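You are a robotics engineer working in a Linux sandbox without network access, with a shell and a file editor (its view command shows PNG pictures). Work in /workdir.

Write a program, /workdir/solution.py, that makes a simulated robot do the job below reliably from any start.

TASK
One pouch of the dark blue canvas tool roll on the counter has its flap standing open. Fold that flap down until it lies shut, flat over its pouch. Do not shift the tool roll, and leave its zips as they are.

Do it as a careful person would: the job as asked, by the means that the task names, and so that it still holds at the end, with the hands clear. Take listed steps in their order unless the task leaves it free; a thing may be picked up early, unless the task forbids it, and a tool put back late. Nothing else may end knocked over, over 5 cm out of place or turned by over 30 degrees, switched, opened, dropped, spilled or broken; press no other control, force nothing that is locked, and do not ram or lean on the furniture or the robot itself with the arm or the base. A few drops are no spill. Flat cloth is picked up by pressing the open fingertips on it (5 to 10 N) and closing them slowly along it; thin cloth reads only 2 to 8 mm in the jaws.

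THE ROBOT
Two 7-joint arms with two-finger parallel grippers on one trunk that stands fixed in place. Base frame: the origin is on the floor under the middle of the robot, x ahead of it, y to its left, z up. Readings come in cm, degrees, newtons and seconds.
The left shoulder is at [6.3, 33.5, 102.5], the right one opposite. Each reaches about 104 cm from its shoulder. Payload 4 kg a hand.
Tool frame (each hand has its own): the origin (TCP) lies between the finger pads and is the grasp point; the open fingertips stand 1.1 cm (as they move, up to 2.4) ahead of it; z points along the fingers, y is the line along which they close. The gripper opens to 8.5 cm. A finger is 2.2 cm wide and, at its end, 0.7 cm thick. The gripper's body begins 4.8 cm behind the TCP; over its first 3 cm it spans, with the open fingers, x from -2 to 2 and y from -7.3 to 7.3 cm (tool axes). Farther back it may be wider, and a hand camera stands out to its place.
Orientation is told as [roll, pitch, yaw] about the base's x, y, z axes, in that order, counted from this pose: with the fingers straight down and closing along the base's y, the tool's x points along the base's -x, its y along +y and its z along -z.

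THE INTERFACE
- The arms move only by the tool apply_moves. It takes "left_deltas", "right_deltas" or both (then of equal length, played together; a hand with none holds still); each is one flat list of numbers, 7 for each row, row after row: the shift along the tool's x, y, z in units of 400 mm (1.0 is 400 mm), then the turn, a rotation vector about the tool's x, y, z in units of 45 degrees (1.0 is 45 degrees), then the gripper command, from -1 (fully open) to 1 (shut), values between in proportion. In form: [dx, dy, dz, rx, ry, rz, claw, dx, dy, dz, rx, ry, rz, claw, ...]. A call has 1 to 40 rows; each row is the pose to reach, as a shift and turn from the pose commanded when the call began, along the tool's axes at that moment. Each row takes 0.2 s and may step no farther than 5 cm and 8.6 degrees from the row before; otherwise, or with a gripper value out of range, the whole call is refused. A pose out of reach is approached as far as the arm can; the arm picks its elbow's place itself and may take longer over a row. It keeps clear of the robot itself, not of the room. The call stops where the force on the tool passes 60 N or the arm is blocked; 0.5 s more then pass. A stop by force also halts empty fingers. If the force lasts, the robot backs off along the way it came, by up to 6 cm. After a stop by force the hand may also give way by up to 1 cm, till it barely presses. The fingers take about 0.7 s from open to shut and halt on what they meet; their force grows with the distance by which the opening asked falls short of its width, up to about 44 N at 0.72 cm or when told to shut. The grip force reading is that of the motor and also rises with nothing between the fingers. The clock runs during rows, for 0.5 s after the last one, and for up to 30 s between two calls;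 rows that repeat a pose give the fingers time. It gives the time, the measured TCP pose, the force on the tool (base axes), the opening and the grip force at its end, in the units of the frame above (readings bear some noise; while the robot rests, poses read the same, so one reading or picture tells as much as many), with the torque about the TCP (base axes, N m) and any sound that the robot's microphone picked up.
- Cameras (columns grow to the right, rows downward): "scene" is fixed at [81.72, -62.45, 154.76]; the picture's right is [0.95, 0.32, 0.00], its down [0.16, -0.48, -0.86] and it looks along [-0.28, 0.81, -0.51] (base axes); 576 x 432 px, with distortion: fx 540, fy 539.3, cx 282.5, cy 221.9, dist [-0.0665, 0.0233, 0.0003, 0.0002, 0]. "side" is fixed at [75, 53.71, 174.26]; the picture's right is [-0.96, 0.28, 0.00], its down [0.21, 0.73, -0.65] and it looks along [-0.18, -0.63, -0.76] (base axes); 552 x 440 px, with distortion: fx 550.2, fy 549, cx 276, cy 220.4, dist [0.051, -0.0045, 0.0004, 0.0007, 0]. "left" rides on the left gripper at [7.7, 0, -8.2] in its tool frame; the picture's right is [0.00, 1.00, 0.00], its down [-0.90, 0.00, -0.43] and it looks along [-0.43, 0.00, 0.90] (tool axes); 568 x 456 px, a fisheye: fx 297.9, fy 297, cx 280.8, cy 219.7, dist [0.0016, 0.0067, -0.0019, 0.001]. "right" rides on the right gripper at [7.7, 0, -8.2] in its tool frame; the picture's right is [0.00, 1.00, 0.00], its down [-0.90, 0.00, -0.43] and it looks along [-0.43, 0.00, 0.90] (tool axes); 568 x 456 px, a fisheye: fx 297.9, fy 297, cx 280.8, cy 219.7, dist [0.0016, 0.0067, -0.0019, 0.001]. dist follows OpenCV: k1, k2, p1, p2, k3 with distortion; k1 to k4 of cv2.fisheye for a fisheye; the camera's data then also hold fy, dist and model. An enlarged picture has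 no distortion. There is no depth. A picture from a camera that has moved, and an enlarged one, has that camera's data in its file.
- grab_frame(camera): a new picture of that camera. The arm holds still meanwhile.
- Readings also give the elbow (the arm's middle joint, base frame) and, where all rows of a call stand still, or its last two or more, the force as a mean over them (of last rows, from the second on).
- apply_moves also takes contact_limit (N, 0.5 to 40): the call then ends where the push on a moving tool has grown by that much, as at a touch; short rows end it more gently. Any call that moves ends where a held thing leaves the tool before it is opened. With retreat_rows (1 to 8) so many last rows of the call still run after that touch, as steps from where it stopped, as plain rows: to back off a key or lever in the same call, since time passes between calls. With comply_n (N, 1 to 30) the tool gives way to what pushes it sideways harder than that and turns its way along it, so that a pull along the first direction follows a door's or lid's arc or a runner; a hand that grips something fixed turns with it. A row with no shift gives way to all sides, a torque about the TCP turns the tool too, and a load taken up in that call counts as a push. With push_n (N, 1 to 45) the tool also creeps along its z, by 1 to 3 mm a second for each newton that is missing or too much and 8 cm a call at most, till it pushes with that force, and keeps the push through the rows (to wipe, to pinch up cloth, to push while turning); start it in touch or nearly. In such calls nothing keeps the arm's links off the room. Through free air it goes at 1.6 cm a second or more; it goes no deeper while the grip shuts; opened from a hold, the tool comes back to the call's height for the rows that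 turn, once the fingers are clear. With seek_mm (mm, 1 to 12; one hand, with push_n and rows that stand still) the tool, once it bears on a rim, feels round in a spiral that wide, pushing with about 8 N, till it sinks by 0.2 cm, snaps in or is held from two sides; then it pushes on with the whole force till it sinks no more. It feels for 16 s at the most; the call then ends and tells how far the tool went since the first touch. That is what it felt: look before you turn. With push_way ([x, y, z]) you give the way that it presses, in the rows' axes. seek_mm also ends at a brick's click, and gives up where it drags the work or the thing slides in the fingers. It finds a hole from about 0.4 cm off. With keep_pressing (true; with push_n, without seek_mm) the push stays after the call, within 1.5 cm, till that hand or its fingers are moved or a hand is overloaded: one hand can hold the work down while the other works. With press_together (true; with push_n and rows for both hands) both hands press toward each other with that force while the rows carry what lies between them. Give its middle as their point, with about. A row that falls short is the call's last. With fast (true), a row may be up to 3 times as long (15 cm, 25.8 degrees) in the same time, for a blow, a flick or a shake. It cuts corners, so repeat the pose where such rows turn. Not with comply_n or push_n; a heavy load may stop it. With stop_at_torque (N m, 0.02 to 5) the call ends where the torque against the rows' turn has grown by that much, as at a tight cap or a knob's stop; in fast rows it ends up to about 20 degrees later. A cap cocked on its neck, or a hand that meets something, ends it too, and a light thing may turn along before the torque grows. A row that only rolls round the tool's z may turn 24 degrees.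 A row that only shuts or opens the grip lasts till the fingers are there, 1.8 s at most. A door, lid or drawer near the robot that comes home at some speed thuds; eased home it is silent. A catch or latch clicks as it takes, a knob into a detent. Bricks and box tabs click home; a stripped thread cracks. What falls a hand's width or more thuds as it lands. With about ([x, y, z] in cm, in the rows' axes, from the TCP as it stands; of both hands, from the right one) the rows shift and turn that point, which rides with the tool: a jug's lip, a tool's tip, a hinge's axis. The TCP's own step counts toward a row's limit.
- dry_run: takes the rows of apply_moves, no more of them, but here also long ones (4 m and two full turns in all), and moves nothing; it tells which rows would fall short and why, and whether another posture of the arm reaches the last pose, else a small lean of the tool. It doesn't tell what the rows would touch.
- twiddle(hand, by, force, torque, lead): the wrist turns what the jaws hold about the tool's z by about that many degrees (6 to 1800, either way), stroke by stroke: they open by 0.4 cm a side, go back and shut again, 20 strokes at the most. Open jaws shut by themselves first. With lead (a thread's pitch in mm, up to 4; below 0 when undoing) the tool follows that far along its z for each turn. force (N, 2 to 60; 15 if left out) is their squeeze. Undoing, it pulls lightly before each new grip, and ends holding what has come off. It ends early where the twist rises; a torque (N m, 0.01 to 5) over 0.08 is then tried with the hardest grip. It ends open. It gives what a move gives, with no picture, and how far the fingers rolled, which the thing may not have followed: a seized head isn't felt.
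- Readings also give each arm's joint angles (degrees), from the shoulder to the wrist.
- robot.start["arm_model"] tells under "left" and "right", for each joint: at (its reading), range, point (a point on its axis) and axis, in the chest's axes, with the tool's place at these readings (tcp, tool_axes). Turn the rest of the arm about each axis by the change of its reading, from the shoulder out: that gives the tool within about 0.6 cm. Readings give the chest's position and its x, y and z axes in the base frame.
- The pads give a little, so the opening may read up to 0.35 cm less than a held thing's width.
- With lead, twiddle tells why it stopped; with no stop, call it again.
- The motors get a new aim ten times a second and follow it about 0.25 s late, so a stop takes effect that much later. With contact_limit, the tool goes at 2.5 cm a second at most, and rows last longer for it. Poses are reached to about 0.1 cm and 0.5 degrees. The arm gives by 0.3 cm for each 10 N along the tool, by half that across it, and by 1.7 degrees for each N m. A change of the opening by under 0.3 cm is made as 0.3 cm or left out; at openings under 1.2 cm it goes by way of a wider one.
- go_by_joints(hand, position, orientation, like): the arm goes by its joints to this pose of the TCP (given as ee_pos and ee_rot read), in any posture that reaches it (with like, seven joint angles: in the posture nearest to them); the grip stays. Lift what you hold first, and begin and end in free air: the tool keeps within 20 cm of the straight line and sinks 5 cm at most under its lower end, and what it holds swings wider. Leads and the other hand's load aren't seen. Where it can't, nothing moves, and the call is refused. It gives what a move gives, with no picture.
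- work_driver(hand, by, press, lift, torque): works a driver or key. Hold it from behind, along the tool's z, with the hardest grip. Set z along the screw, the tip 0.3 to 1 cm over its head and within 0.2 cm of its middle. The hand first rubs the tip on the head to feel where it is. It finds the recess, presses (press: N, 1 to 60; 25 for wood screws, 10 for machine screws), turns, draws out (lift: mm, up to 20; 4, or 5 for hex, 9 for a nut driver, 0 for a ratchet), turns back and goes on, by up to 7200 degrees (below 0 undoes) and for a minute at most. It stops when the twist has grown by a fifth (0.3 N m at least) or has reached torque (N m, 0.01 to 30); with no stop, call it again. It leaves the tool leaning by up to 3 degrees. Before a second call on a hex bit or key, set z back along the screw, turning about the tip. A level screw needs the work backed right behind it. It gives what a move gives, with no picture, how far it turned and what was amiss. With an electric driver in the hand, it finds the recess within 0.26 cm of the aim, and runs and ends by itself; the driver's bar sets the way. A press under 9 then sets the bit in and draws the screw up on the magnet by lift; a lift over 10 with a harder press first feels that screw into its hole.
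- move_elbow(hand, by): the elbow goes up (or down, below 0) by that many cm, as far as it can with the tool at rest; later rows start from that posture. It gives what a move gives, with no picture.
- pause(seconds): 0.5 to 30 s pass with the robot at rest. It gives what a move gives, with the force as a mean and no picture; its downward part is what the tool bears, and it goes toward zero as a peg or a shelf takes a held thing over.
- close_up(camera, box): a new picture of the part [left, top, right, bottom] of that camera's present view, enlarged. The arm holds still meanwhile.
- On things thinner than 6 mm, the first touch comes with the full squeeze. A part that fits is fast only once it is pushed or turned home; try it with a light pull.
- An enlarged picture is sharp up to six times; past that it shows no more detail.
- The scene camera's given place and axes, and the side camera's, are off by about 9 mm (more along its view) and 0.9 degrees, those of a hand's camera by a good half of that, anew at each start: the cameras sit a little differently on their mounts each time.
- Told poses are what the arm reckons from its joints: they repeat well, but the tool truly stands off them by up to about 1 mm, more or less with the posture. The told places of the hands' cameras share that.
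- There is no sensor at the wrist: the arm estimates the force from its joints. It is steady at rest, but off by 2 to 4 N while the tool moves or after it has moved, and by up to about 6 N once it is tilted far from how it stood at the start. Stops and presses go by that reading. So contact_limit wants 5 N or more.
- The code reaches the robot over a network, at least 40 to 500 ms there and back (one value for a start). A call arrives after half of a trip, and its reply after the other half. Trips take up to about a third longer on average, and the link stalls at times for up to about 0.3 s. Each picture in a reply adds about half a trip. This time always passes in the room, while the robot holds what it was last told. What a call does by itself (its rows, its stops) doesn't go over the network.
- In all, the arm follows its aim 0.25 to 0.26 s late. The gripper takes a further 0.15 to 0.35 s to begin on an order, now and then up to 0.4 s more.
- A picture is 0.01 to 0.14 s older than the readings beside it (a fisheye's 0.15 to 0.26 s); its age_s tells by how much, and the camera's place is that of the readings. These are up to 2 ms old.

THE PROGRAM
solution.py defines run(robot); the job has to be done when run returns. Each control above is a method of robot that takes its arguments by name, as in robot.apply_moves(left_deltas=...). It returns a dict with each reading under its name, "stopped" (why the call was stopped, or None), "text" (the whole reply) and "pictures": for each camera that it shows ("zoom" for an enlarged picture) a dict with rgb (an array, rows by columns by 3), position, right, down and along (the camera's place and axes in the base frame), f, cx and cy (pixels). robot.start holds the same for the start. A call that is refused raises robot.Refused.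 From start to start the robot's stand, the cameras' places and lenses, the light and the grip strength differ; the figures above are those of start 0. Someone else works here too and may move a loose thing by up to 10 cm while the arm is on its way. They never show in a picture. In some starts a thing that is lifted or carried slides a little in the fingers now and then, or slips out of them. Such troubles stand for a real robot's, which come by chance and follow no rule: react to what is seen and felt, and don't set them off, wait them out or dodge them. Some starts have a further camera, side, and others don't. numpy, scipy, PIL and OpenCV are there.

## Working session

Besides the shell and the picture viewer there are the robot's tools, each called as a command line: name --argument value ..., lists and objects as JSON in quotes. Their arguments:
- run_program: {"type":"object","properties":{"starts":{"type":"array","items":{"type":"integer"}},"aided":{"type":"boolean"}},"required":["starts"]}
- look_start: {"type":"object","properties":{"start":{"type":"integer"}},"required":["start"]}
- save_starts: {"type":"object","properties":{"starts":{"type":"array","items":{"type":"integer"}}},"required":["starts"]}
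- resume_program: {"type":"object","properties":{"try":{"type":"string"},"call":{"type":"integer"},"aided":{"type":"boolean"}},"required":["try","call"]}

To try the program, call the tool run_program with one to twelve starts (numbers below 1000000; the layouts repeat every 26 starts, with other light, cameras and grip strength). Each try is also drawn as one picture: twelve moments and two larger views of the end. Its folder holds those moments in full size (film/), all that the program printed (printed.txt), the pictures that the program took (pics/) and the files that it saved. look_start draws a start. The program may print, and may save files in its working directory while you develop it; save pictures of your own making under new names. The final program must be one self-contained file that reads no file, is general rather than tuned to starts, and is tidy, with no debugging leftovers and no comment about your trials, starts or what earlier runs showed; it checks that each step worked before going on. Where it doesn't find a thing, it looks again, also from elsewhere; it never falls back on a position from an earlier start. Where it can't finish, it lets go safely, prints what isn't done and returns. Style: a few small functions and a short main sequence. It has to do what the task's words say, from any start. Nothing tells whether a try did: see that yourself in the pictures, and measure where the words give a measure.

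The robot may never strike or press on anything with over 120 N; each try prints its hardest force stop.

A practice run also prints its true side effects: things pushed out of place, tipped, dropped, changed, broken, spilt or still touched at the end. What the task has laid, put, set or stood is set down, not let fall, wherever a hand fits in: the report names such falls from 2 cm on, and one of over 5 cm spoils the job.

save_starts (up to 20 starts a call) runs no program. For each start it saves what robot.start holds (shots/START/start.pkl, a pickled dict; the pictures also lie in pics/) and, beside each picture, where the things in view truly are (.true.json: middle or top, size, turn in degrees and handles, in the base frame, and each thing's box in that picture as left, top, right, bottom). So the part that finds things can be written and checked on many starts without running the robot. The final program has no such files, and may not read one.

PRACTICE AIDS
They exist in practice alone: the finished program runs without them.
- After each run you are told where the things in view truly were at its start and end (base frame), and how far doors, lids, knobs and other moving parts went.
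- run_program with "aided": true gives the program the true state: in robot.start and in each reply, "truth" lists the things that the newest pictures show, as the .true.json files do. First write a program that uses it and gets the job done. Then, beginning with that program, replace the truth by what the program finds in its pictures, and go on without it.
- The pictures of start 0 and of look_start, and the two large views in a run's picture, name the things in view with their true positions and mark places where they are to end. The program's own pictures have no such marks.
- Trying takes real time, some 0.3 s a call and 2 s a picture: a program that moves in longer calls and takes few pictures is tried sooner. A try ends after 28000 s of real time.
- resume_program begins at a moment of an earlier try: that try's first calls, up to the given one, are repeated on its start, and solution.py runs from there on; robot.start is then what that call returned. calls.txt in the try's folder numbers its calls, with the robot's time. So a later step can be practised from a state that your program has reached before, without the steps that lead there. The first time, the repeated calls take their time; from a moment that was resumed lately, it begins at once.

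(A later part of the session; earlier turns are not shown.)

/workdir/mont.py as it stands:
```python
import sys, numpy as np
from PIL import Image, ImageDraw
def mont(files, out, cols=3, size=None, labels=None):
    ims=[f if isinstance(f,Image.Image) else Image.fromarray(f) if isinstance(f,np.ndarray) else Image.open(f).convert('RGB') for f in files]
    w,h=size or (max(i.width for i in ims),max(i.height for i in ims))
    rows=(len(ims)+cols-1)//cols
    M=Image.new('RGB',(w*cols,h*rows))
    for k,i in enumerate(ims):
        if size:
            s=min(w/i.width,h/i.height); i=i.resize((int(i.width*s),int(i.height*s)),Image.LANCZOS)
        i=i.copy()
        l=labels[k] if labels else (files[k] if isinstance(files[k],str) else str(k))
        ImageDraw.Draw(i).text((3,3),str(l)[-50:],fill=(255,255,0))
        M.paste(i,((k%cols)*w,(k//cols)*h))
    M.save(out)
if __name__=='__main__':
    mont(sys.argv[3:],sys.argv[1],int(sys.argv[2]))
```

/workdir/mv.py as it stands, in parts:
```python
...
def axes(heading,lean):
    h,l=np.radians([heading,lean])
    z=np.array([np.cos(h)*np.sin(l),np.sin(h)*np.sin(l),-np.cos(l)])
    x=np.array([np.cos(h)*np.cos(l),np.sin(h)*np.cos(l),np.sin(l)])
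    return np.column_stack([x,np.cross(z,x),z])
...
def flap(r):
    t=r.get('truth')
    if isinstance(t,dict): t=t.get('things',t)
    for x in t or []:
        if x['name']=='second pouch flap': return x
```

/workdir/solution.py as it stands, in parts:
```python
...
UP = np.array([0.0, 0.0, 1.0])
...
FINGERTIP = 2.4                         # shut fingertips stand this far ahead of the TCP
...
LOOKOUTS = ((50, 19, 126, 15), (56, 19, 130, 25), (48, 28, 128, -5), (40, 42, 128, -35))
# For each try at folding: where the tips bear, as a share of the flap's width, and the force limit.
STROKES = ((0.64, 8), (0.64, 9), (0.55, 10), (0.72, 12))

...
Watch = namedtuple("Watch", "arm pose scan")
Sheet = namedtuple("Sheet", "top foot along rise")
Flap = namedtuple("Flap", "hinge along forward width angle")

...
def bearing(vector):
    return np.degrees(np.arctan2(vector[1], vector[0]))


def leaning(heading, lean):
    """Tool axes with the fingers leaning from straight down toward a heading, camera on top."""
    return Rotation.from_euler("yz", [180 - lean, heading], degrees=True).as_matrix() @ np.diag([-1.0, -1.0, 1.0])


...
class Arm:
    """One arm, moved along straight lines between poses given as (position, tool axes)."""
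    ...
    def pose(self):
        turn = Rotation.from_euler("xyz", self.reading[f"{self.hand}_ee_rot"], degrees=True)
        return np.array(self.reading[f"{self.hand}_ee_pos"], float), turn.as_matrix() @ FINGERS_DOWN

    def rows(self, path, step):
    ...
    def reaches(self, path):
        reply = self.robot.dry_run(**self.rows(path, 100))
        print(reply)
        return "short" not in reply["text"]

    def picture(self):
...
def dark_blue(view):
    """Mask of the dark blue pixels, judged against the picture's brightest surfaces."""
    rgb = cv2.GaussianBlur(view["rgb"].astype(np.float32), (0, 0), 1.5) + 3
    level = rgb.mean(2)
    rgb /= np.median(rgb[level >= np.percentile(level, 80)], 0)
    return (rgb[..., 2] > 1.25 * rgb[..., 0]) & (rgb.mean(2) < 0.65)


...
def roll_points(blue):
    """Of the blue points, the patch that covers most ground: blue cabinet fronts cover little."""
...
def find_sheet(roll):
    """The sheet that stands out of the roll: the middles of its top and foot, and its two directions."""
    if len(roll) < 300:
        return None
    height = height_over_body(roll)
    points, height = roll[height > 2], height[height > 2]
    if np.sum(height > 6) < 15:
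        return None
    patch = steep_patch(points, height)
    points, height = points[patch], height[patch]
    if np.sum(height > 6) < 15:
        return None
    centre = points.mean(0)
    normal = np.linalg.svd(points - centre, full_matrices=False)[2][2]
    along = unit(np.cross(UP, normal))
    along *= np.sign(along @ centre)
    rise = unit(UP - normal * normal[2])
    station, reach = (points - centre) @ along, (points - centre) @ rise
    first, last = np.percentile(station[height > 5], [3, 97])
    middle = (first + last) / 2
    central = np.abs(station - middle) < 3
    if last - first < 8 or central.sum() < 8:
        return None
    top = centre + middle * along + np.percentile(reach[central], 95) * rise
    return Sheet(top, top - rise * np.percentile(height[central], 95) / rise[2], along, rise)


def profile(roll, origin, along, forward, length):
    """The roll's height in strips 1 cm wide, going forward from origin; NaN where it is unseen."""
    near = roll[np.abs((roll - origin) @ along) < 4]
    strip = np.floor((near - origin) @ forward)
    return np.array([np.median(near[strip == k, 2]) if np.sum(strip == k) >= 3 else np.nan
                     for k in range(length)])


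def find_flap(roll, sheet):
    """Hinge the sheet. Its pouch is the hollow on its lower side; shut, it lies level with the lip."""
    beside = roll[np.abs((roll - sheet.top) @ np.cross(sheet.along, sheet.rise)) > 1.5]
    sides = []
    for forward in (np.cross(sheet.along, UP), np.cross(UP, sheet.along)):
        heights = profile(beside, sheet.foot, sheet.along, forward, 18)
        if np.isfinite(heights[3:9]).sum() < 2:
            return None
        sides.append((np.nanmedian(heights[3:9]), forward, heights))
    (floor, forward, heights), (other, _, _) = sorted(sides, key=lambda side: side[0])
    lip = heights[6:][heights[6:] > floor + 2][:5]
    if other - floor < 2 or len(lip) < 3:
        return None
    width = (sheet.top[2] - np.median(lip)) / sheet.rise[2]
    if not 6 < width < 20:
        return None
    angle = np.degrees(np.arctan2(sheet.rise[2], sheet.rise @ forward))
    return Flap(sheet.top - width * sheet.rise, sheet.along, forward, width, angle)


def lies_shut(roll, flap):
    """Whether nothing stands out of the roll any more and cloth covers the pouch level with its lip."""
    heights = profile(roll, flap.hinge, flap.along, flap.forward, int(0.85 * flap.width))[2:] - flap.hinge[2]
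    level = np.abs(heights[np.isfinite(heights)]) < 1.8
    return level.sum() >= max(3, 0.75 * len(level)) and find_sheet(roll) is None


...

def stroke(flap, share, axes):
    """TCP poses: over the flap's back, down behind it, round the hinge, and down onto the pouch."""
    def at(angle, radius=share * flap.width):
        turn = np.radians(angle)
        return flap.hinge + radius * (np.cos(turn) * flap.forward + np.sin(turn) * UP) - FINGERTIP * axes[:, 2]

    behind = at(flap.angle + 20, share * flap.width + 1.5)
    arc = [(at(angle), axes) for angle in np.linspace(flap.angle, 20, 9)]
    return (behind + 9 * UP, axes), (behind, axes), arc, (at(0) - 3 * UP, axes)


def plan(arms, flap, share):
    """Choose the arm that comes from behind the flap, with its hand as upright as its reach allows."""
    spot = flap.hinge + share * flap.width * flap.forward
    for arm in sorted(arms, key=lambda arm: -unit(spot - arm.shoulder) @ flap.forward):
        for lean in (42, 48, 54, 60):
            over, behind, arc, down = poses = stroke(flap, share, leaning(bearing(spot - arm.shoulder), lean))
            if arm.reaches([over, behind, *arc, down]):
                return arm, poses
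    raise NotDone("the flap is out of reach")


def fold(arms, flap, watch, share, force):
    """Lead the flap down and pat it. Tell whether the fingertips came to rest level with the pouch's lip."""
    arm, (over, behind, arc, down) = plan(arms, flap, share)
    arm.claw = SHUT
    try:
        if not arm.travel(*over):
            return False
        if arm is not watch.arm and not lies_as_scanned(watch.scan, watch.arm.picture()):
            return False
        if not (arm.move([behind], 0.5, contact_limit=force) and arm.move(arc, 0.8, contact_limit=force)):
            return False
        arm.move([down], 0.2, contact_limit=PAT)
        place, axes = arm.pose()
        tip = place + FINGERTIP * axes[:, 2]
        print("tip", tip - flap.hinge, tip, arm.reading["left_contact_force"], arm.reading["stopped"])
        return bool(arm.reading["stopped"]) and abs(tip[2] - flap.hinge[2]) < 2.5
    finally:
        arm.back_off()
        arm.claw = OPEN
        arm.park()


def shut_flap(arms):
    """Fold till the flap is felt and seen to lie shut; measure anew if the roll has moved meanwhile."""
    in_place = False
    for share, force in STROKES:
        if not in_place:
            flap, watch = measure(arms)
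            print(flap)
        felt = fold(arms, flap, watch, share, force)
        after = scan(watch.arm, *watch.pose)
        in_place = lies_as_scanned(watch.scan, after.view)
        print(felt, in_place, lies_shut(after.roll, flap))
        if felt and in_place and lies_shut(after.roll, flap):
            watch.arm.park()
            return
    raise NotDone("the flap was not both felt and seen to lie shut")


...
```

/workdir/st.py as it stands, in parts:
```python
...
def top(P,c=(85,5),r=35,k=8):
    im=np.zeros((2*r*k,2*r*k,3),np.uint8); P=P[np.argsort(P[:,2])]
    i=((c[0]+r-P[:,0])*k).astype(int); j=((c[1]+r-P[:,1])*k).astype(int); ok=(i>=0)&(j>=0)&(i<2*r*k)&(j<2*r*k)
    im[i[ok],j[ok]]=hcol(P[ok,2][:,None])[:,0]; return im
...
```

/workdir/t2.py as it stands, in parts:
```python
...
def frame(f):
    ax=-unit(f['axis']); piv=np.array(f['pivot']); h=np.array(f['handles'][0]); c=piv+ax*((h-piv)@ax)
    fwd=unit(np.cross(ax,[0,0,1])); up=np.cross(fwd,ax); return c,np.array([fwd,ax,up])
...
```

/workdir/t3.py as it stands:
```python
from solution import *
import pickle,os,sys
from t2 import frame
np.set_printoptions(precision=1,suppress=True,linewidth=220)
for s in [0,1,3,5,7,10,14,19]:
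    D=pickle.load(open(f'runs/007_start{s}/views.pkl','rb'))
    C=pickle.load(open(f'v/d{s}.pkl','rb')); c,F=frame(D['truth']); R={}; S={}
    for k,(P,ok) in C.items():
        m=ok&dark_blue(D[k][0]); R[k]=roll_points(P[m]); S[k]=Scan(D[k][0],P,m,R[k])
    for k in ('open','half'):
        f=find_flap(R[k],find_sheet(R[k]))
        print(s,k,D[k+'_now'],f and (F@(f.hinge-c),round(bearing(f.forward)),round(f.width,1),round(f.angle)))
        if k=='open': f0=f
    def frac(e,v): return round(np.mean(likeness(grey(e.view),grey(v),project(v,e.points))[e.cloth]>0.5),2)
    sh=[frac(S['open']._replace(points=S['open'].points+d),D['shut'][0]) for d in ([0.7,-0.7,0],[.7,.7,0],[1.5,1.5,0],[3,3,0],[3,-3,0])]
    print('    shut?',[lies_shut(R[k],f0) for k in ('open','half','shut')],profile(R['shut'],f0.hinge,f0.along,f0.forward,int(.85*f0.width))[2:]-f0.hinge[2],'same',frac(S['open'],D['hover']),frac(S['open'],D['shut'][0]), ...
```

```bash
cd /workdir; python3 - <<'E'
s=open('solution.py').read()
def rep(a,b):
    global s
    assert s.count(a)==1,a
    s=s.replace(a,b)
rep('"hinge along forward width angle"','"hinge along forward width span angle"')
rep('''    lip = heights[6:][heights[6:] > floor + 2][:5]
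    if other - floor < 2 or len(lip) < 3:
        return None
    width = (sheet.top[2] - np.median(lip)) / sheet.rise[2]
    if not 6 < width < 20:
        return None
    angle = np.degrees(np.arctan2(sheet.rise[2], sheet.rise @ forward))
    return Flap(sheet.top - width * sheet.rise, sheet.along, forward, width, angle)
''','''    lip = (6 + np.flatnonzero(heights[6:] > floor + 2))[:5]
    if other - floor < 2 or len(lip) < 3:
        return None
    width = (sheet.top[2] - np.median(heights[lip])) / sheet.rise[2]
    hinge = sheet.top - width * sheet.rise
    span = np.clip(lip[0] + (sheet.foot - hinge) @ forward, 0.6 * width, width)
    angle = np.degrees(np.arctan2(sheet.rise[2], sheet.rise @ forward))
    return Flap(hinge, sheet.along, forward, width, span, angle) if 6 < width < 20 and angle < 118 else None
''')
rep('int(0.85 * flap.width))[2:]','int(flap.span) + 1)[1:]')
rep('''    def at(angle, radius=share * flap.width):
        turn = np.radians(angle)
        return flap.hinge + radius * (np.cos(turn) * flap.forward + np.sin(turn) * UP) - FINGERTIP * axes[:, 2]

    behind = at(flap.angle + 20, share * flap.width + 1.5)
    arc = [(at(angle), axes) for angle in np.linspace(flap.angle, 20, 9)]
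    return (behind + 9 * UP, axes), (behind, axes), arc, (at(0) - 3 * UP, axes)
''','''    def at(angle):
        turn = np.radians(angle)
        spoke = flap.span * np.cos(turn) * flap.forward + flap.width * np.sin(turn) * UP
        return flap.hinge + share * spoke - FINGERTIP * axes[:, 2]

    behind = at(flap.angle) - 4.5 * flap.forward + UP
    arc = [(at(angle), axes) for angle in np.linspace(flap.angle, 20, 9)]
    return (behind + 9 * UP, axes), (behind, axes), arc, (at(0) - 3 * UP, axes)
''')
rep('share * flap.width * flap.forward','share * flap.span * flap.forward')
rep('(42, 48, 54, 60)','(47, 53, 59)')
rep('''        reply = self.robot.dry_run(**self.rows(path, 100))
        print(reply)
        return "short" not in reply["text"]
''','''        return "every row is in reach" in self.robot.dry_run(**self.rows(path, 100))["text"]
''')
rep('''        print("tip", tip - flap.hinge, tip, arm.reading["left_contact_force"], arm.reading["stopped"])\n''','')
rep('            print(flap)\n','')
rep('        print(felt, in_place, lies_shut(after.roll, flap))\n','')
open('solution.py','w').write(s)
E
cp solution.py clean.py; python3 t3.py | cut -c1-150
cat > dev_tail.py <<'E'

# ---- development wrapper
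import pickle
_run, _fold, _scan, _move = run, fold, scan, Arm.move
LOG = {"scans": [], "touch": []}
def scan(arm, place, axes):
    r = _scan(arm, place, axes); LOG["scans"].append(r.roll); return r
def fold(arms, flap, watch, share, force):
    LOG["flap"] = tuple(flap)
    r = _fold(arms, flap, watch, share, force)
    print("hinge", flap.hinge.round(1), "w %.1f span %.1f ang %.0f" % flap[3:], "felt", r); return r
def move(self, path, step=3.5, **o):
    r = _move(self, path, step, **o)
    if not r:
        p, a = self.pose(); print("  short:", self.hand, (p + FINGERTIP * a[:, 2]).round(1), self.reading[self.hand + "_contact_force"], self.reading[self.hand + "_joint angles"][3], (self.reading["stopped"] or "reach")[:18])
    return r
Arm.move = move
def run(robot):
    _run(robot); pickle.dump(LOG, open("log.pkl", "wb"))
E
cat clean.py dev_tail.py > solution.py
```

```text
0 open 94.2 (array([ 1.9, -1.5,  0.4]), -49, np.float64(13.4), 104)
0 half 66.3 None
    shut? [np.False_, np.False_, True] [0.2 0.4 0.4 0.6 0.3 0.5 0.7 0.4 0.5] same 0.97 0.83 shifted [22. 49. 37. 27. 16.]
1 open 94.2 (array([ 0.9, -2.2,  0.3]), -46, np.float64(12.4), 100)
1 half 41.6 None
    shut? [np.False_, np.False_, True] [-0.1 -0.2 -0.1  0.2  0.4  0.2  0.   0.2] same 0.97 0.82 shifted [23. 50. 35. 25. 16.]
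3 open 94.2 (array([ 1.3, -1.4,  0.4]), -48, np.float64(12.9), 100)
3 half 66.4 (array([ 0.9, -3.1,  0.7]), -41, np.float64(11.1), 71)
    shut? [np.False_, np.False_, True] [-0.9 -0.6 -0.4 -0.4 -0.1  0.1  0.1  0.1] same 0.99 0.82 shifted [30. 52. 39. 29. 20.]
5 open 94.2 (array([ 1.1, -2. , -0.2]), -46, np.float64(11.9), 100)
5 half 66.2 None
    shut? [np.False_, np.False_, True] [-0.8 -0.5 -0.6 -0.2  0.1 -0.1  0.   0.2] same 0.98 0.82 shifted [28. 50. 36. 27. 18.]
7 open 94.2 (array([ 0.8, -2. ,  0.3]), -46, np.float64(13.5), 99)
7 half 53.5 None
    shut? [np.False_, np.False_, True] [-0.2 -0.1  0.  -0.1  0.4  0.2  0.3  0.3  0.3] same 0.98 0.82 shifted [28. 55. 41. 31. 20.]
10 open 94.2 (array([ 1.8, -2.3, -0.8]), -49, np.float64(12.5), 103)
10 half 52.8 None
    shut? [np.False_, np.False_, True] [0.6 0.8 0.8 0.8 0.9 0.9 1.2 0.8] same 0.98 0.82 shifted [23. 48. 35. 24. 17.]
14 open 94.2 (array([ 1. , -2. ,  0.1]), -47, np.float64(13.3), 99)
14 half 40.8 None
    shut? [np.False_, np.False_, True] [-1.  -0.7 -0.4 -0.4 -0.2 -0.1 -0.1 -0.   0.1] same 0.98 0.82 shifted [28. 50. 37. 28. 19.]
19 open 94.2 (array([ 0.3, -1.1, -0.9]), -49, np.float64(13.4), 101)
19 half 66.3 None
    shut? [np.False_, np.False_, True] [-0.7 -0.2 -0.3  0.1  0.3 -0.1  0.3  0.4  0.3] same 0.98 0.82 shifted [31. 51. 37. 29. 19.]
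```

run_program --starts '[0,1,5]'

```text
start 0: the program ran to its end; ended at 133 s after 85 calls; force stops 0; side effects: none; picture: runs/009_start0/film.png
truly, at the start (base frame, cm): second pouch flap middle [81.2, 11.2, 102.9], turned to 94.2 degrees (shut 0.0, open 110.0); hanging loop middle [66.9, 27.4, 92.4], its own corners [[62.2, 26.3, 91.7], [64.8, 19.2, 91.9], [74.4, 30.4, 92.6], [69.8, 32.3, 92.3]], 100% lying open
truly, at the end (base frame, cm): second pouch flap middle [86.4, 8.6, 96.4], turned to -0.0 degrees (shut 0.0, open 110.0); first pouch flap middle [75.6, 19.3, 100.2], turned to -0.0 degrees (shut 0.0, open 110.0); hanging loop middle [66.9, 27.4, 92.4], its own corners [[62.2, 26.3, 91.7], [64.8, 19.2, 91.9], [74.4, 30.4, 92.6], [69.8, 32.3, 92.3]], 100% lying open; tool roll end panel middle [76.8, 20.5, 94.2], turned to -0.0 degrees (shut 0.0, open 25.0); first pouch zip middle [85.9, 19.4, 103.5], slid to 0.0 (shut 0.0, open 21.2)
truly, parts that move: second pouch flap turns from 0 (shut) to 110 (open) degrees: 94.2 at the start, -0 to 94.2 on the way, -0 at the end; first pouch flap turns from 0 (shut) to 110 (open) degrees: 0 at the start, 0 to 0 on the way, -0 at the end; tool roll end panel turns from 0 (shut) to 25 (open) degrees: -0 at the start, -0 to -0 on the way, -0 at the end; first pouch zip slides from 0 (shut) to 212 (open) mm: -0 at the start, -0 to -0 on the way, 0 at the end; second pouch zip slides from 0 (shut) to 203 (open) mm: 203 at the start, 203 to 203 on the way, 203 at the end; closing strap turns from 0 (shut) to 80 (open) degrees: 0.7 at the start, 0.7 to 0.7 on the way, 0.7 at the end; strap buckle turns from 0 (shut) to 50 (open) degrees: 0.1 at the start, 0.1 to 0.1 on the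 way, 0.1 at the end; third pouch flap turns from 0 (shut) to 110 (open) degrees: -0 at the start, -0 to -0 on the way, -0 at the end
  short: left [84.   4.5 96.8] [0.3, 0.7, -0.2] 69.4 stopped in row 19 
hinge [80.4  8.6 96.7] w 12.7 span 8.8 ang 103 felt True
Done: the flap lies shut over its pouch.

start 1: the program ran to its end; ended at 158 s after 115 calls; force stops 0; side effects: none; picture: runs/009_start1/film.png
truly, at the start (base frame, cm): second pouch flap middle [84.7, 7.7, 102.9], turned to 94.2 degrees (shut 0.0, open 110.0); hanging loop middle [70.4, 23.9, 92.4], its own corners [[65.7, 22.8, 91.7], [68.4, 15.7, 91.9], [77.9, 26.9, 92.6], [73.3, 28.8, 92.3]], 100% lying open
truly, at the end (base frame, cm): second pouch flap middle [89.9, 5.1, 96.4], turned to -0.0 degrees (shut 0.0, open 110.0); first pouch flap middle [79.1, 15.8, 100.2], turned to -0.0 degrees (shut 0.0, open 110.0); hanging loop middle [70.4, 23.9, 92.4], its own corners [[65.7, 22.8, 91.7], [68.4, 15.7, 91.9], [77.9, 26.9, 92.6], [73.3, 28.8, 92.3]], 100% lying open; tool roll end panel middle [80.4, 17.0, 94.2], turned to -0.0 degrees (shut 0.0, open 25.0)
truly, parts that move: second pouch flap turns from 0 (shut) to 110 (open) degrees: 94.2 at the start, -0 to 94.2 on the way, -0 at the end; first pouch flap turns from 0 (shut) to 110 (open) degrees: 0 at the start, 0 to 0 on the way, -0 at the end; tool roll end panel turns from 0 (shut) to 25 (open) degrees: -0 at the start, -0 to -0 on the way, -0 at the end; first pouch zip slides from 0 (shut) to 212 (open) mm: -0 at the start, -0 to -0 on the way, 0 at the end; second pouch zip slides from 0 (shut) to 203 (open) mm: 203 at the start, 203 to 203 on the way, 203 at the end; closing strap turns from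 0 (shut) to 80 (open) degrees: 0.7 at the start, 0.7 to 0.7 on the way, 0.7 at the end; strap buckle turns from 0 (shut) to 50 (open) degrees: 0.1 at the start, 0.1 to 0.1 on the way, 0.1 at the end; third pouch flap turns from 0 (shut) to 110 (open) degrees: -0 at the start, -0 to -0 on the way, -0 at the end
  short: left [86.5  1.5 96.7] [-1.8, -0.8, 2.9] 59.6 stopped in row 17 
hinge [82.1  5.8 96.1] w 12.5 span 10.0 ang 94 felt True
Done: the flap lies shut over its pouch.

start 5: the program ran to its end; ended at 151 s after 85 calls; force stops 0; side effects: none; picture: runs/009_start5/film.png
truly, at the start (base frame, cm): second pouch flap middle [88.3, 11.2, 102.9], turned to 94.2 degrees (shut 0.0, open 110.0); hanging loop middle [74.0, 27.4, 92.4], its own corners [[69.3, 26.3, 91.7], [71.9, 19.2, 91.9], [81.5, 30.4, 92.6], [76.9, 32.3, 92.3]], 100% lying open; first pouch flap middle [82.6, 19.3, 100.2], turned to 0.0 degrees (shut 0.0, open 110.0)
truly, at the end (base frame, cm): second pouch flap middle [93.5, 8.6, 96.4], turned to -0.0 degrees (shut 0.0, open 110.0); first pouch flap middle [82.6, 19.3, 100.2], turned to -0.0 degrees (shut 0.0, open 110.0); hanging loop middle [74.0, 27.4, 92.4], its own corners [[69.3, 26.3, 91.7], [71.9, 19.2, 91.9], [81.5, 30.4, 92.6], [76.9, 32.3, 92.3]], 100% lying open
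truly, parts that move: second pouch flap turns from 0 (shut) to 110 (open) degrees: 94.2 at the start, -0 to 94.2 on the way, -0 at the end; first pouch flap turns from 0 (shut) to 110 (open) degrees: 0 at the start, 0 to 0 on the way, -0 at the end; second pouch zip slides from 0 (shut) to 203 (open) mm: 203 at the start, 203 to 203 on the way, 203 at the end; closing strap turns from 0 (shut) to 80 (open) degrees: 0.7 at the start, 0.7 to 0.7 on the way, 0.7 at the end; strap buckle turns from 0 (shut) to 50 (open) degrees: 0.1 at the start, 0.1 to 0.1 on the way, 0.1 at the end; third pouch flap turns from 0 (shut) to 110 (open) degrees: -0 at the start, -0 to -0 on the way, -0 at the end; first pouch zip slides from 0 (shut) to 212 (open) mm: -0 at the start, -0 to -0 on the way, 0 at the end; tool roll end panel turns from 0 (shut) to 25 (open) degrees: -0 at the start, -0 to -0 on the way, -0 at the end
  short: left [91.3  4.3 96.8] [-0.3, -2.1, 0.4] 47.0 stopped in row 15 
hinge [87.1  8.8 95.9] w 12.3 span 10.2 ang 99 felt True
Done: the flap lies shut over its pouch.
```

```bash
cd /workdir; cat > t4.py <<'E'
from clean import *
import pickle,sys
np.set_printoptions(precision=1,suppress=True,linewidth=220)
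for d in sys.argv[1:]:
    L=pickle.load(open(d+'/log.pkl','rb')); S=L['scans']; print(d,len(S))
    for i in range(0,len(S)-1,3):
        a=find_sheet(np.vstack(S[i:i+2])); b=find_sheet(S[i+2])
        print('  survey',a and (a.top,round(bearing(a.along))),'close',b and (b.top,b.foot,round(bearing(b.along)),b.rise), len(S[i+2]))
        if b is None: continue
        f=find_flap(S[i+2],b); print('     flap',f and (f.hinge,round(f.width,1),round(f.span,1),round(f.angle)))
        roll=S[i+2]; beside = roll[np.abs((roll - b.top) @ np.cross(b.along, b.rise)) > 1.5]
        if f is None:
            for g in (np.cross(b.along,UP),np.cross(UP,b.along)): print('     ',profile(beside,b.foot,b.along,g,18)-96.6)
E
python3 t4.py runs/009_start0 runs/009_start1 runs/009_start5
```

```text
runs/009_start0 7
  survey (array([ 78.5,  11. , 108.8]), 42) close (array([ 77.9,  10.7, 110.2]), array([80.5,  7.6, 97.7]), 40, array([-0.2,  0.2,  1. ])) 2969
     flap None
      [ nan  nan -0.8 -2.5 -2.9  nan -2.1 -2.2 -0.   1.   0.5  0.8  1.5  1.5  1.9  2.5  2.9  3.5]
      [ nan  nan -3.2 -0.9 -1.2 -2.1 -3.2  0.3  1.   2.5  4.3  3.8  5.   4.2  4.   2.7  2.2 -1.3]
  survey (array([ 78. ,  10.5, 108.6]), 45) close (array([ 78.5,  10.8, 109.1]), array([80.3,  8.8, 97.7]), 41, array([-0.1,  0.2,  1. ])) 2918
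     flap (array([80.4,  8.6, 96.7]), np.float64(12.7), np.float64(8.8), 103)
runs/009_start1 10
  survey (array([ 81.5,   7.4, 109.4]), 41) close (array([ 81.1,   7. , 109.4]), array([83.5,  4.3, 96.6]), 41, array([-0.2,  0.2,  1. ])) 2816
     flap None
      [ nan  nan -3.2 -3.9 -4.9 -3.2 -4.  -3.3 -0.8 -0.2 -0.5 -0.6 -0.4  0.3  0.8  1.5  1.6  1.9]
      [ nan  nan -2.2 -2.  -2.8 -2.8 -2.  -0.1  2.   3.4  4.6  4.5  4.5  3.7  3.4  2.2  1.4 -2.2]
  survey (array([ 81.4,   7.7, 110.1]), 40) close (array([ 81.7,   6.8, 108.7]), array([83.2,  5.2, 96.3]), 44, array([-0.1,  0.1,  1. ])) 2856
     flap None
      [ nan  nan -3.7 -3.  -4.2 -4.2 -3.7 -3.6 -3.7 -0.9 -0.2 -0.3 -0.8 -0.   0.5  1.   1.5  1. ]
      [ nan  nan -1.2 -2.4 -2.2 -2.6 -1.3  0.3  1.6  4.1  3.4  3.2  3.6  3.4  2.   1.4 -3.  -3.7]
  survey (array([ 81.1,   7.6, 110.3]), 41) close (array([ 81.4,   6.5, 108.6]), array([82.1,  5.8, 96.3]), 46, array([-0.1,  0.1,  1. ])) 2723
     flap (array([82.1,  5.8, 96.1]), np.float64(12.5), np.float64(10.0), 94)
runs/009_start5 7
  survey (array([ 85.5,  10. , 107.7]), 40) close (array([ 84.9,  10.5, 108.4]), array([88.5,  5.7, 95.3]), 37, array([-0.3,  0.3,  0.9])) 2805
     flap None
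      [ nan  nan  nan -4.4 -4.2 -3.8 -1.5 -0.6 -0.8 -0.9 -0.5 -0.3  0.3  0.6  1.   1.5  1.8  1.9]
      [-4.9 -4.8 -3.   0.9 -3.2 -2.4 -3.1 -3.8 -3.8  0.   1.   1.5  3.5  2.7  3.2  2.8  2.5  1.6]
  survey (array([ 85.6,  10.5, 108. ]), 39) close (array([ 85.8,  10.2, 108.1]), array([87.2,  8.7, 94.9]), 43, array([-0.1,  0.1,  1. ])) 2824
     flap (array([87.1,  8.8, 95.9]), np.float64(12.3), np.float64(10.2), 99)
```

```bash
cd /workdir; python3 - <<'E'
s=open('clean.py').read()
def rep(a,b):
    global s
    assert s.count(a)==1,a
    s=s.replace(a,b)
def between(a,b,new):
    global s
    i,j=s.index(a),s.index(b); s=s[:i]+new+s[j:]
rep('"top foot along rise"','"top along"')
rep('"hinge along forward width span angle"','"foot along forward height span"')
rep("the middles of its top and foot, and its two directions","its top edge's middle and level direction, or None")
rep('''    top = centre + middle * along + np.percentile(reach[central], 95) * rise
    return Sheet(top, top - rise * np.percentile(height[central], 95) / rise[2], along, rise)''',
'''    return Sheet(centre + middle * along + np.percentile(reach[central], 95) * rise, along)''')
between('def find_flap(','def lies_shut(','''def find_flap(roll, sheet):
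    """The way the sheet shuts: over the hollow beside it, level with that hollow's far lip. None if unclear."""
    sides = []
    for forward in (np.cross(sheet.along, UP), np.cross(UP, sheet.along)):
        heights = profile(roll, sheet.top, sheet.along, forward, 20)
        if np.isfinite(heights[4:11]).sum() < 2:
            return None
        sides.append((np.nanmedian(heights[4:11]), forward, heights))
    (floor, forward, heights), (other, _, _) = sorted(sides, key=lambda side: side[0])
    lip = (8 + np.flatnonzero(heights[8:] > floor + 2))[:5]
    if other - floor < 3.5 or len(lip) < 3:
        return None
    height = sheet.top[2] - np.median(heights[lip])
    span = np.clip(lip[0], 0.85 * height, 1.1 * height)
    return Flap(sheet.top - height * UP, sheet.along, forward, height, span) if 6 < height < 20 else None


''')
rep('''profile(roll, flap.hinge, flap.along, flap.forward, int(flap.span) + 1)[1:] - flap.hinge[2]''','''profile(roll, flap.foot, flap.along, flap.forward, int(flap.span))[3:] - flap.foot[2]''')
between('def stroke(','def plan(','''def stroke(flap, share, axes):
    """TCP poses: over the flap's back, down behind it, round its hinge, and down onto the pouch."""
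    def at(angle):
        turn = np.radians(angle)
        spoke = flap.span * np.cos(turn) * flap.forward + flap.height * np.sin(turn) * UP
        return flap.foot + share * spoke - FINGERTIP * axes[:, 2]

    behind = at(90) - 4 * flap.forward + UP
    arc = [(at(angle), axes) for angle in np.linspace(90, 20, 8)]
    return (behind + 9 * UP, axes), (behind, axes), arc, (at(0) - 3 * UP, axes)


''')
s=s.replace('flap.hinge','flap.foot')
rep('STROKES = ((0.64, 8), (0.64, 9), (0.55, 10), (0.72, 12))','STROKES = ((0.68, 8), (0.68, 9), (0.60, 10), (0.75, 12))')
open('clean.py','w').write(s)
E
cat > t4.py <<'E'
from clean import *
import pickle,sys,json
from t2 import frame
np.set_printoptions(precision=1,suppress=True,linewidth=220)
def truth(s):
    for c in ('scene','side','left'):
        for t in json.load(open(f'shots/{s%26}/pics/000_{c}.true.json'))['things']:
            if t['name'].startswith('second pouch flap'): return frame(t)
def show(tag,roll,s,shut=None):
    c,F=truth(s); b=find_sheet(roll)
    if b is None: return print(tag,'no sheet')
    g=np.cross(b.along,UP); m=[np.nanmedian(profile(roll,b.top,b.along,x,20)[4:11]) for x in (g,-g)]
    f=find_flap(roll,b); o=''
    if f:
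        _,be,arc,dn=stroke(f,0.68,leaning(-20,47)); T=lambda p:F@(p[0]+2.4*p[1][:,2]-c)
        o=f'foot z {f.foot[2]-c[2]:.1f} h {f.height:.1f} span {f.span:.1f} behind {T(be)} first {T(arc[0])} pat {T((dn[0]+3*UP,dn[1]))}'
        if shut is not None: o+=f' {lies_shut(roll,f)} {lies_shut(shut,f)}'
    print(tag,'margin %.1f'%(m[1]-m[0]),o)
if __name__=='__main__':
  if len(sys.argv)==1:
    for s in [0,1,3,5,7,10,14,19]:
        D=pickle.load(open(f'runs/007_start{s}/views.pkl','rb')); C=pickle.load(open(f'v/d{s}.pkl','rb'))
        R={k:roll_points(P[ok&dark_blue(D[k][0])]) for k,(P,ok) in C.items()}
        show(f'{s} open',R['open'],s,R['shut']); show(f'{s} half',R['half'],s)
  for d in sys.argv[1:]:
    S=pickle.load(open(d+'/log.pkl','rb'))['scans']; s=int(d.split('start')[1])
    for i in range(2,len(S)-1,3): show(d[5:],S[i],s,S[-1])
E
python3 t4.py; python3 t4.py runs/009_start0 runs/009_start1 runs/009_start5
sed -i 's/flap.hinge.round(1), "w %.1f span %.1f ang %.0f"/flap.foot.round(1), "h %.1f span %.1f"/' dev_tail.py; cat clean.py dev_tail.py > solution.py
```

```text
0 open margin 7.4 foot z 0.0 h 13.1 span 12.0 behind [-5.4  1.5  9.8] first [-1.4  0.9  8.9] pat [ 6.7 -2.1  0.5] False True
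0 half margin -0.8 
1 open margin 7.7 foot z -0.3 h 12.3 span 11.0 behind [-5.2  0.3  9.2] first [-1.2 -0.2  8.3] pat [ 6.3 -2.6  0.3] False True
1 half margin -2.5 
3 open margin 7.7 foot z 0.1 h 12.7 span 11.0 behind [-5.   1.3  9.7] first [-1.   0.7  8.8] pat [ 6.4 -1.9  0.6] False True
3 half margin -1.7 
5 open margin 7.4 foot z -0.9 h 12.1 span 11.0 behind [-5.1  0.4  8.4] first [-1.1 -0.1  7.5] pat [ 6.4 -2.4 -0.4] False True
5 half margin -2.1 
7 open margin 7.6 foot z -0.3 h 13.5 span 12.0 behind [-5.4  0.7  9.9] first [-1.4  0.2  9. ] pat [ 6.7 -2.5  0.2] False True
7 half margin -1.8 
10 open margin 7.3 foot z 0.7 h 10.2 span 11.2 behind [-4.9  0.7  8.7] first [-1.  -0.   7.8] pat [ 6.6 -2.5  1.3] False True
10 half margin -2.2 
14 open margin 7.5 foot z -0.3 h 13.1 span 11.2 behind [-5.1  0.7  9.7] first [-1.1  0.2  8.8] pat [ 6.5 -2.4  0.3] False True
14 half margin -2.6 
19 open margin 8.3 foot z -1.2 h 13.3 span 12.0 behind [-6.2  1.9  8.6] first [-2.3  1.1  7.8] pat [ 5.8 -1.9 -0.8] False True
19 half margin -1.8 
009_start0 margin 6.4 foot z 0.8 h 12.8 span 12.0 behind [-5.7  0.9 10.6] first [-1.8  0.1  9.7] pat [ 6.3 -2.9  1.5] False True
009_start0 margin 7.3 foot z 0.2 h 12.3 span 12.0 behind [-5.4  1.1  9.6] first [-1.4  0.4  8.7] pat [ 6.7 -2.5  0.8] False True
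009_start1 margin 8.1 foot z -0.4 h 13.2 span 12.0 behind [-5.9  0.2  9.8] first [-1.9 -0.5  8.9] pat [ 6.2 -3.4  0.4] False True
009_start1 margin 7.3 foot z -0.4 h 12.5 span 11.0 behind [-5.4  0.2  9.3] first [-1.4 -0.4  8.4] pat [ 6.1 -2.8  0.3] False True
009_start1 margin 7.5 foot z -0.4 h 12.4 span 11.0 behind [-5.3 -0.5  9.3] first [-1.3 -0.8  8.4] pat [ 6.1 -3.   0.2] False True
009_start5 margin 7.2 foot z -0.7 h 12.6 span 12.0 behind [-5.7  0.5  8.9] first [-1.8 -0.5  8.1] pat [ 6.2 -3.9  0.1] False True
009_start5 margin 7.2 foot z -0.7 h 12.2 span 12.0 behind [-4.9  0.4  8.7] first [-0.9 -0.2  7.8] pat [ 7.2 -2.8 -0.1] False True
```

```bash
cd /workdir; cat clean.py dev_tail.py > solution.py; cat >> solution.py <<'E'

_stroke, _same, _sheet, _search = stroke, lies_as_scanned, find_sheet, search
N = {"stroke": 0, "same": 0, "search": 0}
def stroke(flap, share, axes):
    over, behind, arc, down = _stroke(flap, share, axes); N["stroke"] += 1
    if N["stroke"] == 2:
        print("injected: short stroke"); return over, behind, arc[:3], arc[2]
    return over, behind, arc, down
def lies_as_scanned(e, v):
    N["same"] += 1
    if N["same"] <= 2:
        print("injected: moved"); return False
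    return _same(e, v)
def search(arms):
    N["search"] += 1
    if N["search"] == 1:
        for lookout in LOOKOUTS:
            rolls = [scan(arm, *arm.lookout(*lookout)).roll for arm in arms]
            print(lookout, [(lambda s: s and s.top.round(1).tolist())(find_sheet(r)) for r in (np.vstack(rolls), *rolls)])
        return find_sheet(np.vstack(rolls)) or _search(arms)
    return _search(arms)
E
```

```text
(no output)
```

run_program --starts '[3,14]'

```text
start 3: the program ran to its end; ended at 278 s after 208 calls; force stops 0; side effects: none; picture: runs/010_start3/film.png
truly, at the start (base frame, cm): second pouch flap middle [81.2, 11.3, 102.9], turned to 94.2 degrees (shut 0.0, open 110.0); hanging loop middle [66.9, 27.4, 92.4], its own corners [[62.2, 26.4, 91.7], [64.8, 19.2, 91.9], [74.4, 30.4, 92.6], [69.8, 32.4, 92.3]], 100% lying open; first pouch flap middle [75.5, 19.3, 100.2], turned to 0.0 degrees (shut 0.0, open 110.0)
truly, at the end (base frame, cm): second pouch flap middle [86.4, 8.7, 96.4], turned to -0.0 degrees (shut 0.0, open 110.0); first pouch flap middle [75.5, 19.3, 100.2], turned to -0.0 degrees (shut 0.0, open 110.0); hanging loop middle [66.9, 27.4, 92.4], its own corners [[62.2, 26.4, 91.7], [64.8, 19.2, 91.9], [74.4, 30.4, 92.6], [69.8, 32.4, 92.3]], 100% lying open; tool roll end panel middle [76.8, 20.6, 94.2], turned to -0.0 degrees (shut 0.0, open 25.0); first pouch zip middle [85.9, 19.4, 103.5], slid to 0.0 (shut 0.0, open 21.2)
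truly, parts that move: second pouch flap turns from 0 (shut) to 110 (open) degrees: 94.2 at the start, -0 to 94.2 on the way, -0 at the end; first pouch flap turns from 0 (shut) to 110 (open) degrees: 0 at the start, 0 to 0 on the way, -0 at the end; tool roll end panel turns from 0 (shut) to 25 (open) degrees: -0 at the start, -0 to -0 on the way, -0 at the end; first pouch zip slides from 0 (shut) to 212 (open) mm: -0 at the start, -0 to -0 on the way, 0 at the end; second pouch zip slides from 0 (shut) to 203 (open) mm: 203 at the start, 203 to 203 on the way, 203 at the end; closing strap turns from 0 (shut) to 80 (open) degrees: 0.7 at the start, 0.7 to 0.7 on the way, 0.7 at the end; strap buckle turns from 0 (shut) to 50 (open) degrees: 0.1 at the start, 0.1 to 0.1 on the way, 0.1 at the end; third pouch flap turns from 0 (shut) to 110 (open) degrees: -0 at the start, -0 to -0 on the way, -0 at the end
(50, 19, 126, 15) [[78.2, 10.1, 108.6], [78.2, 10.8, 108.5], [78.4, 10.1, 109.2]]
(56, 19, 130, 25) [[78.9, 10.8, 108.4], [79.1, 10.8, 107.3], [78.9, 10.7, 108.5]]
(48, 28, 128, -5) [[78.1, 10.7, 108.5], [77.6, 10.7, 108.2], [78.1, 10.1, 108.5]]
(40, 42, 128, -35) [[77.1, 13.7, 110.6], [76.2, 14.2, 111.6], None]
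injected: moved
hinge [78.7 10.2 96.6] h 12.7 span 11.0 felt False
injected: moved
injected: short stroke
hinge [78.9 11.1 96.4] h 13.9 span 12.0 felt False
  short: left [83.5  5.8 96.7] [0.5, -2.3, 2.0] 71.4 stopped in row 18 
hinge [78.9 11.1 96.4] h 13.9 span 12.0 felt True
Done: the flap lies shut over its pouch.

start 14: the program ran to its end; ended at 233 s after 178 calls; force stops 0; side effects: none; picture: runs/010_start14/film.png
truly, at the start (base frame, cm): second pouch flap middle [88.3, 11.2, 102.9], turned to 94.2 degrees (shut 0.0, open 110.0); hanging loop middle [74.0, 27.4, 92.4], its own corners [[69.3, 26.3, 91.7], [71.9, 19.2, 91.9], [81.5, 30.4, 92.6], [76.9, 32.3, 92.3]], 100% lying open
truly, at the end (base frame, cm): second pouch flap middle [93.5, 8.6, 96.4], turned to -0.0 degrees (shut 0.0, open 110.0); first pouch flap middle [82.6, 19.3, 100.2], turned to -0.0 degrees (shut 0.0, open 110.0); hanging loop middle [74.0, 27.4, 92.4], its own corners [[69.3, 26.3, 91.7], [71.9, 19.2, 91.9], [81.5, 30.4, 92.6], [76.9, 32.3, 92.3]], 100% lying open
truly, parts that move: second pouch flap turns from 0 (shut) to 110 (open) degrees: 94.2 at the start, -0 to 94.2 on the way, -0 at the end; first pouch flap turns from 0 (shut) to 110 (open) degrees: 0 at the start, 0 to 0 on the way, -0 at the end; first pouch zip slides from 0 (shut) to 212 (open) mm: -0 at the start, -0 to -0 on the way, 0 at the end; tool roll end panel turns from 0 (shut) to 25 (open) degrees: -0 at the start, -0 to -0 on the way, -0 at the end; second pouch zip slides from 0 (shut) to 203 (open) mm: 203 at the start, 203 to 203 on the way, 203 at the end; closing strap turns from 0 (shut) to 80 (open) degrees: 0.7 at the start, 0.7 to 0.7 on the way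, 0.7 at the end; strap buckle turns from 0 (shut) to 50 (open) degrees: 0.1 at the start, 0.1 to 0.1 on the way, 0.1 at the end; third pouch flap turns from 0 (shut) to 110 (open) degrees: -0 at the start, -0 to -0 on the way, -0 at the end
(50, 19, 126, 15) [[85.6, 10.0, 107.5], [85.1, 9.9, 107.1], [85.7, 10.4, 108.4]]
(56, 19, 130, 25) [[85.7, 10.1, 107.5], [85.6, 9.9, 107.3], [85.5, 10.0, 107.5]]
(48, 28, 128, -5) [[85.3, 11.4, 108.5], [84.7, 11.2, 108.6], [85.5, 10.2, 107.2]]
(40, 42, 128, -35) [[84.8, 12.7, 109.6], [84.0, 12.4, 109.8], None]
injected: moved
hinge [85.5 10.8 95.3] h 13.3 span 12.0 felt False
injected: moved
injected: short stroke
hinge [85.6 10.7 96. ] h 13.4 span 12.0 felt False
  short: left [90.1  5.5 96.6] [-1.2, -2.4, 3.5] 51.5 stopped in row 15 
hinge [85.6 10.7 96. ] h 13.4 span 12.0 felt True
Done: the flap lies shut over its pouch.
```

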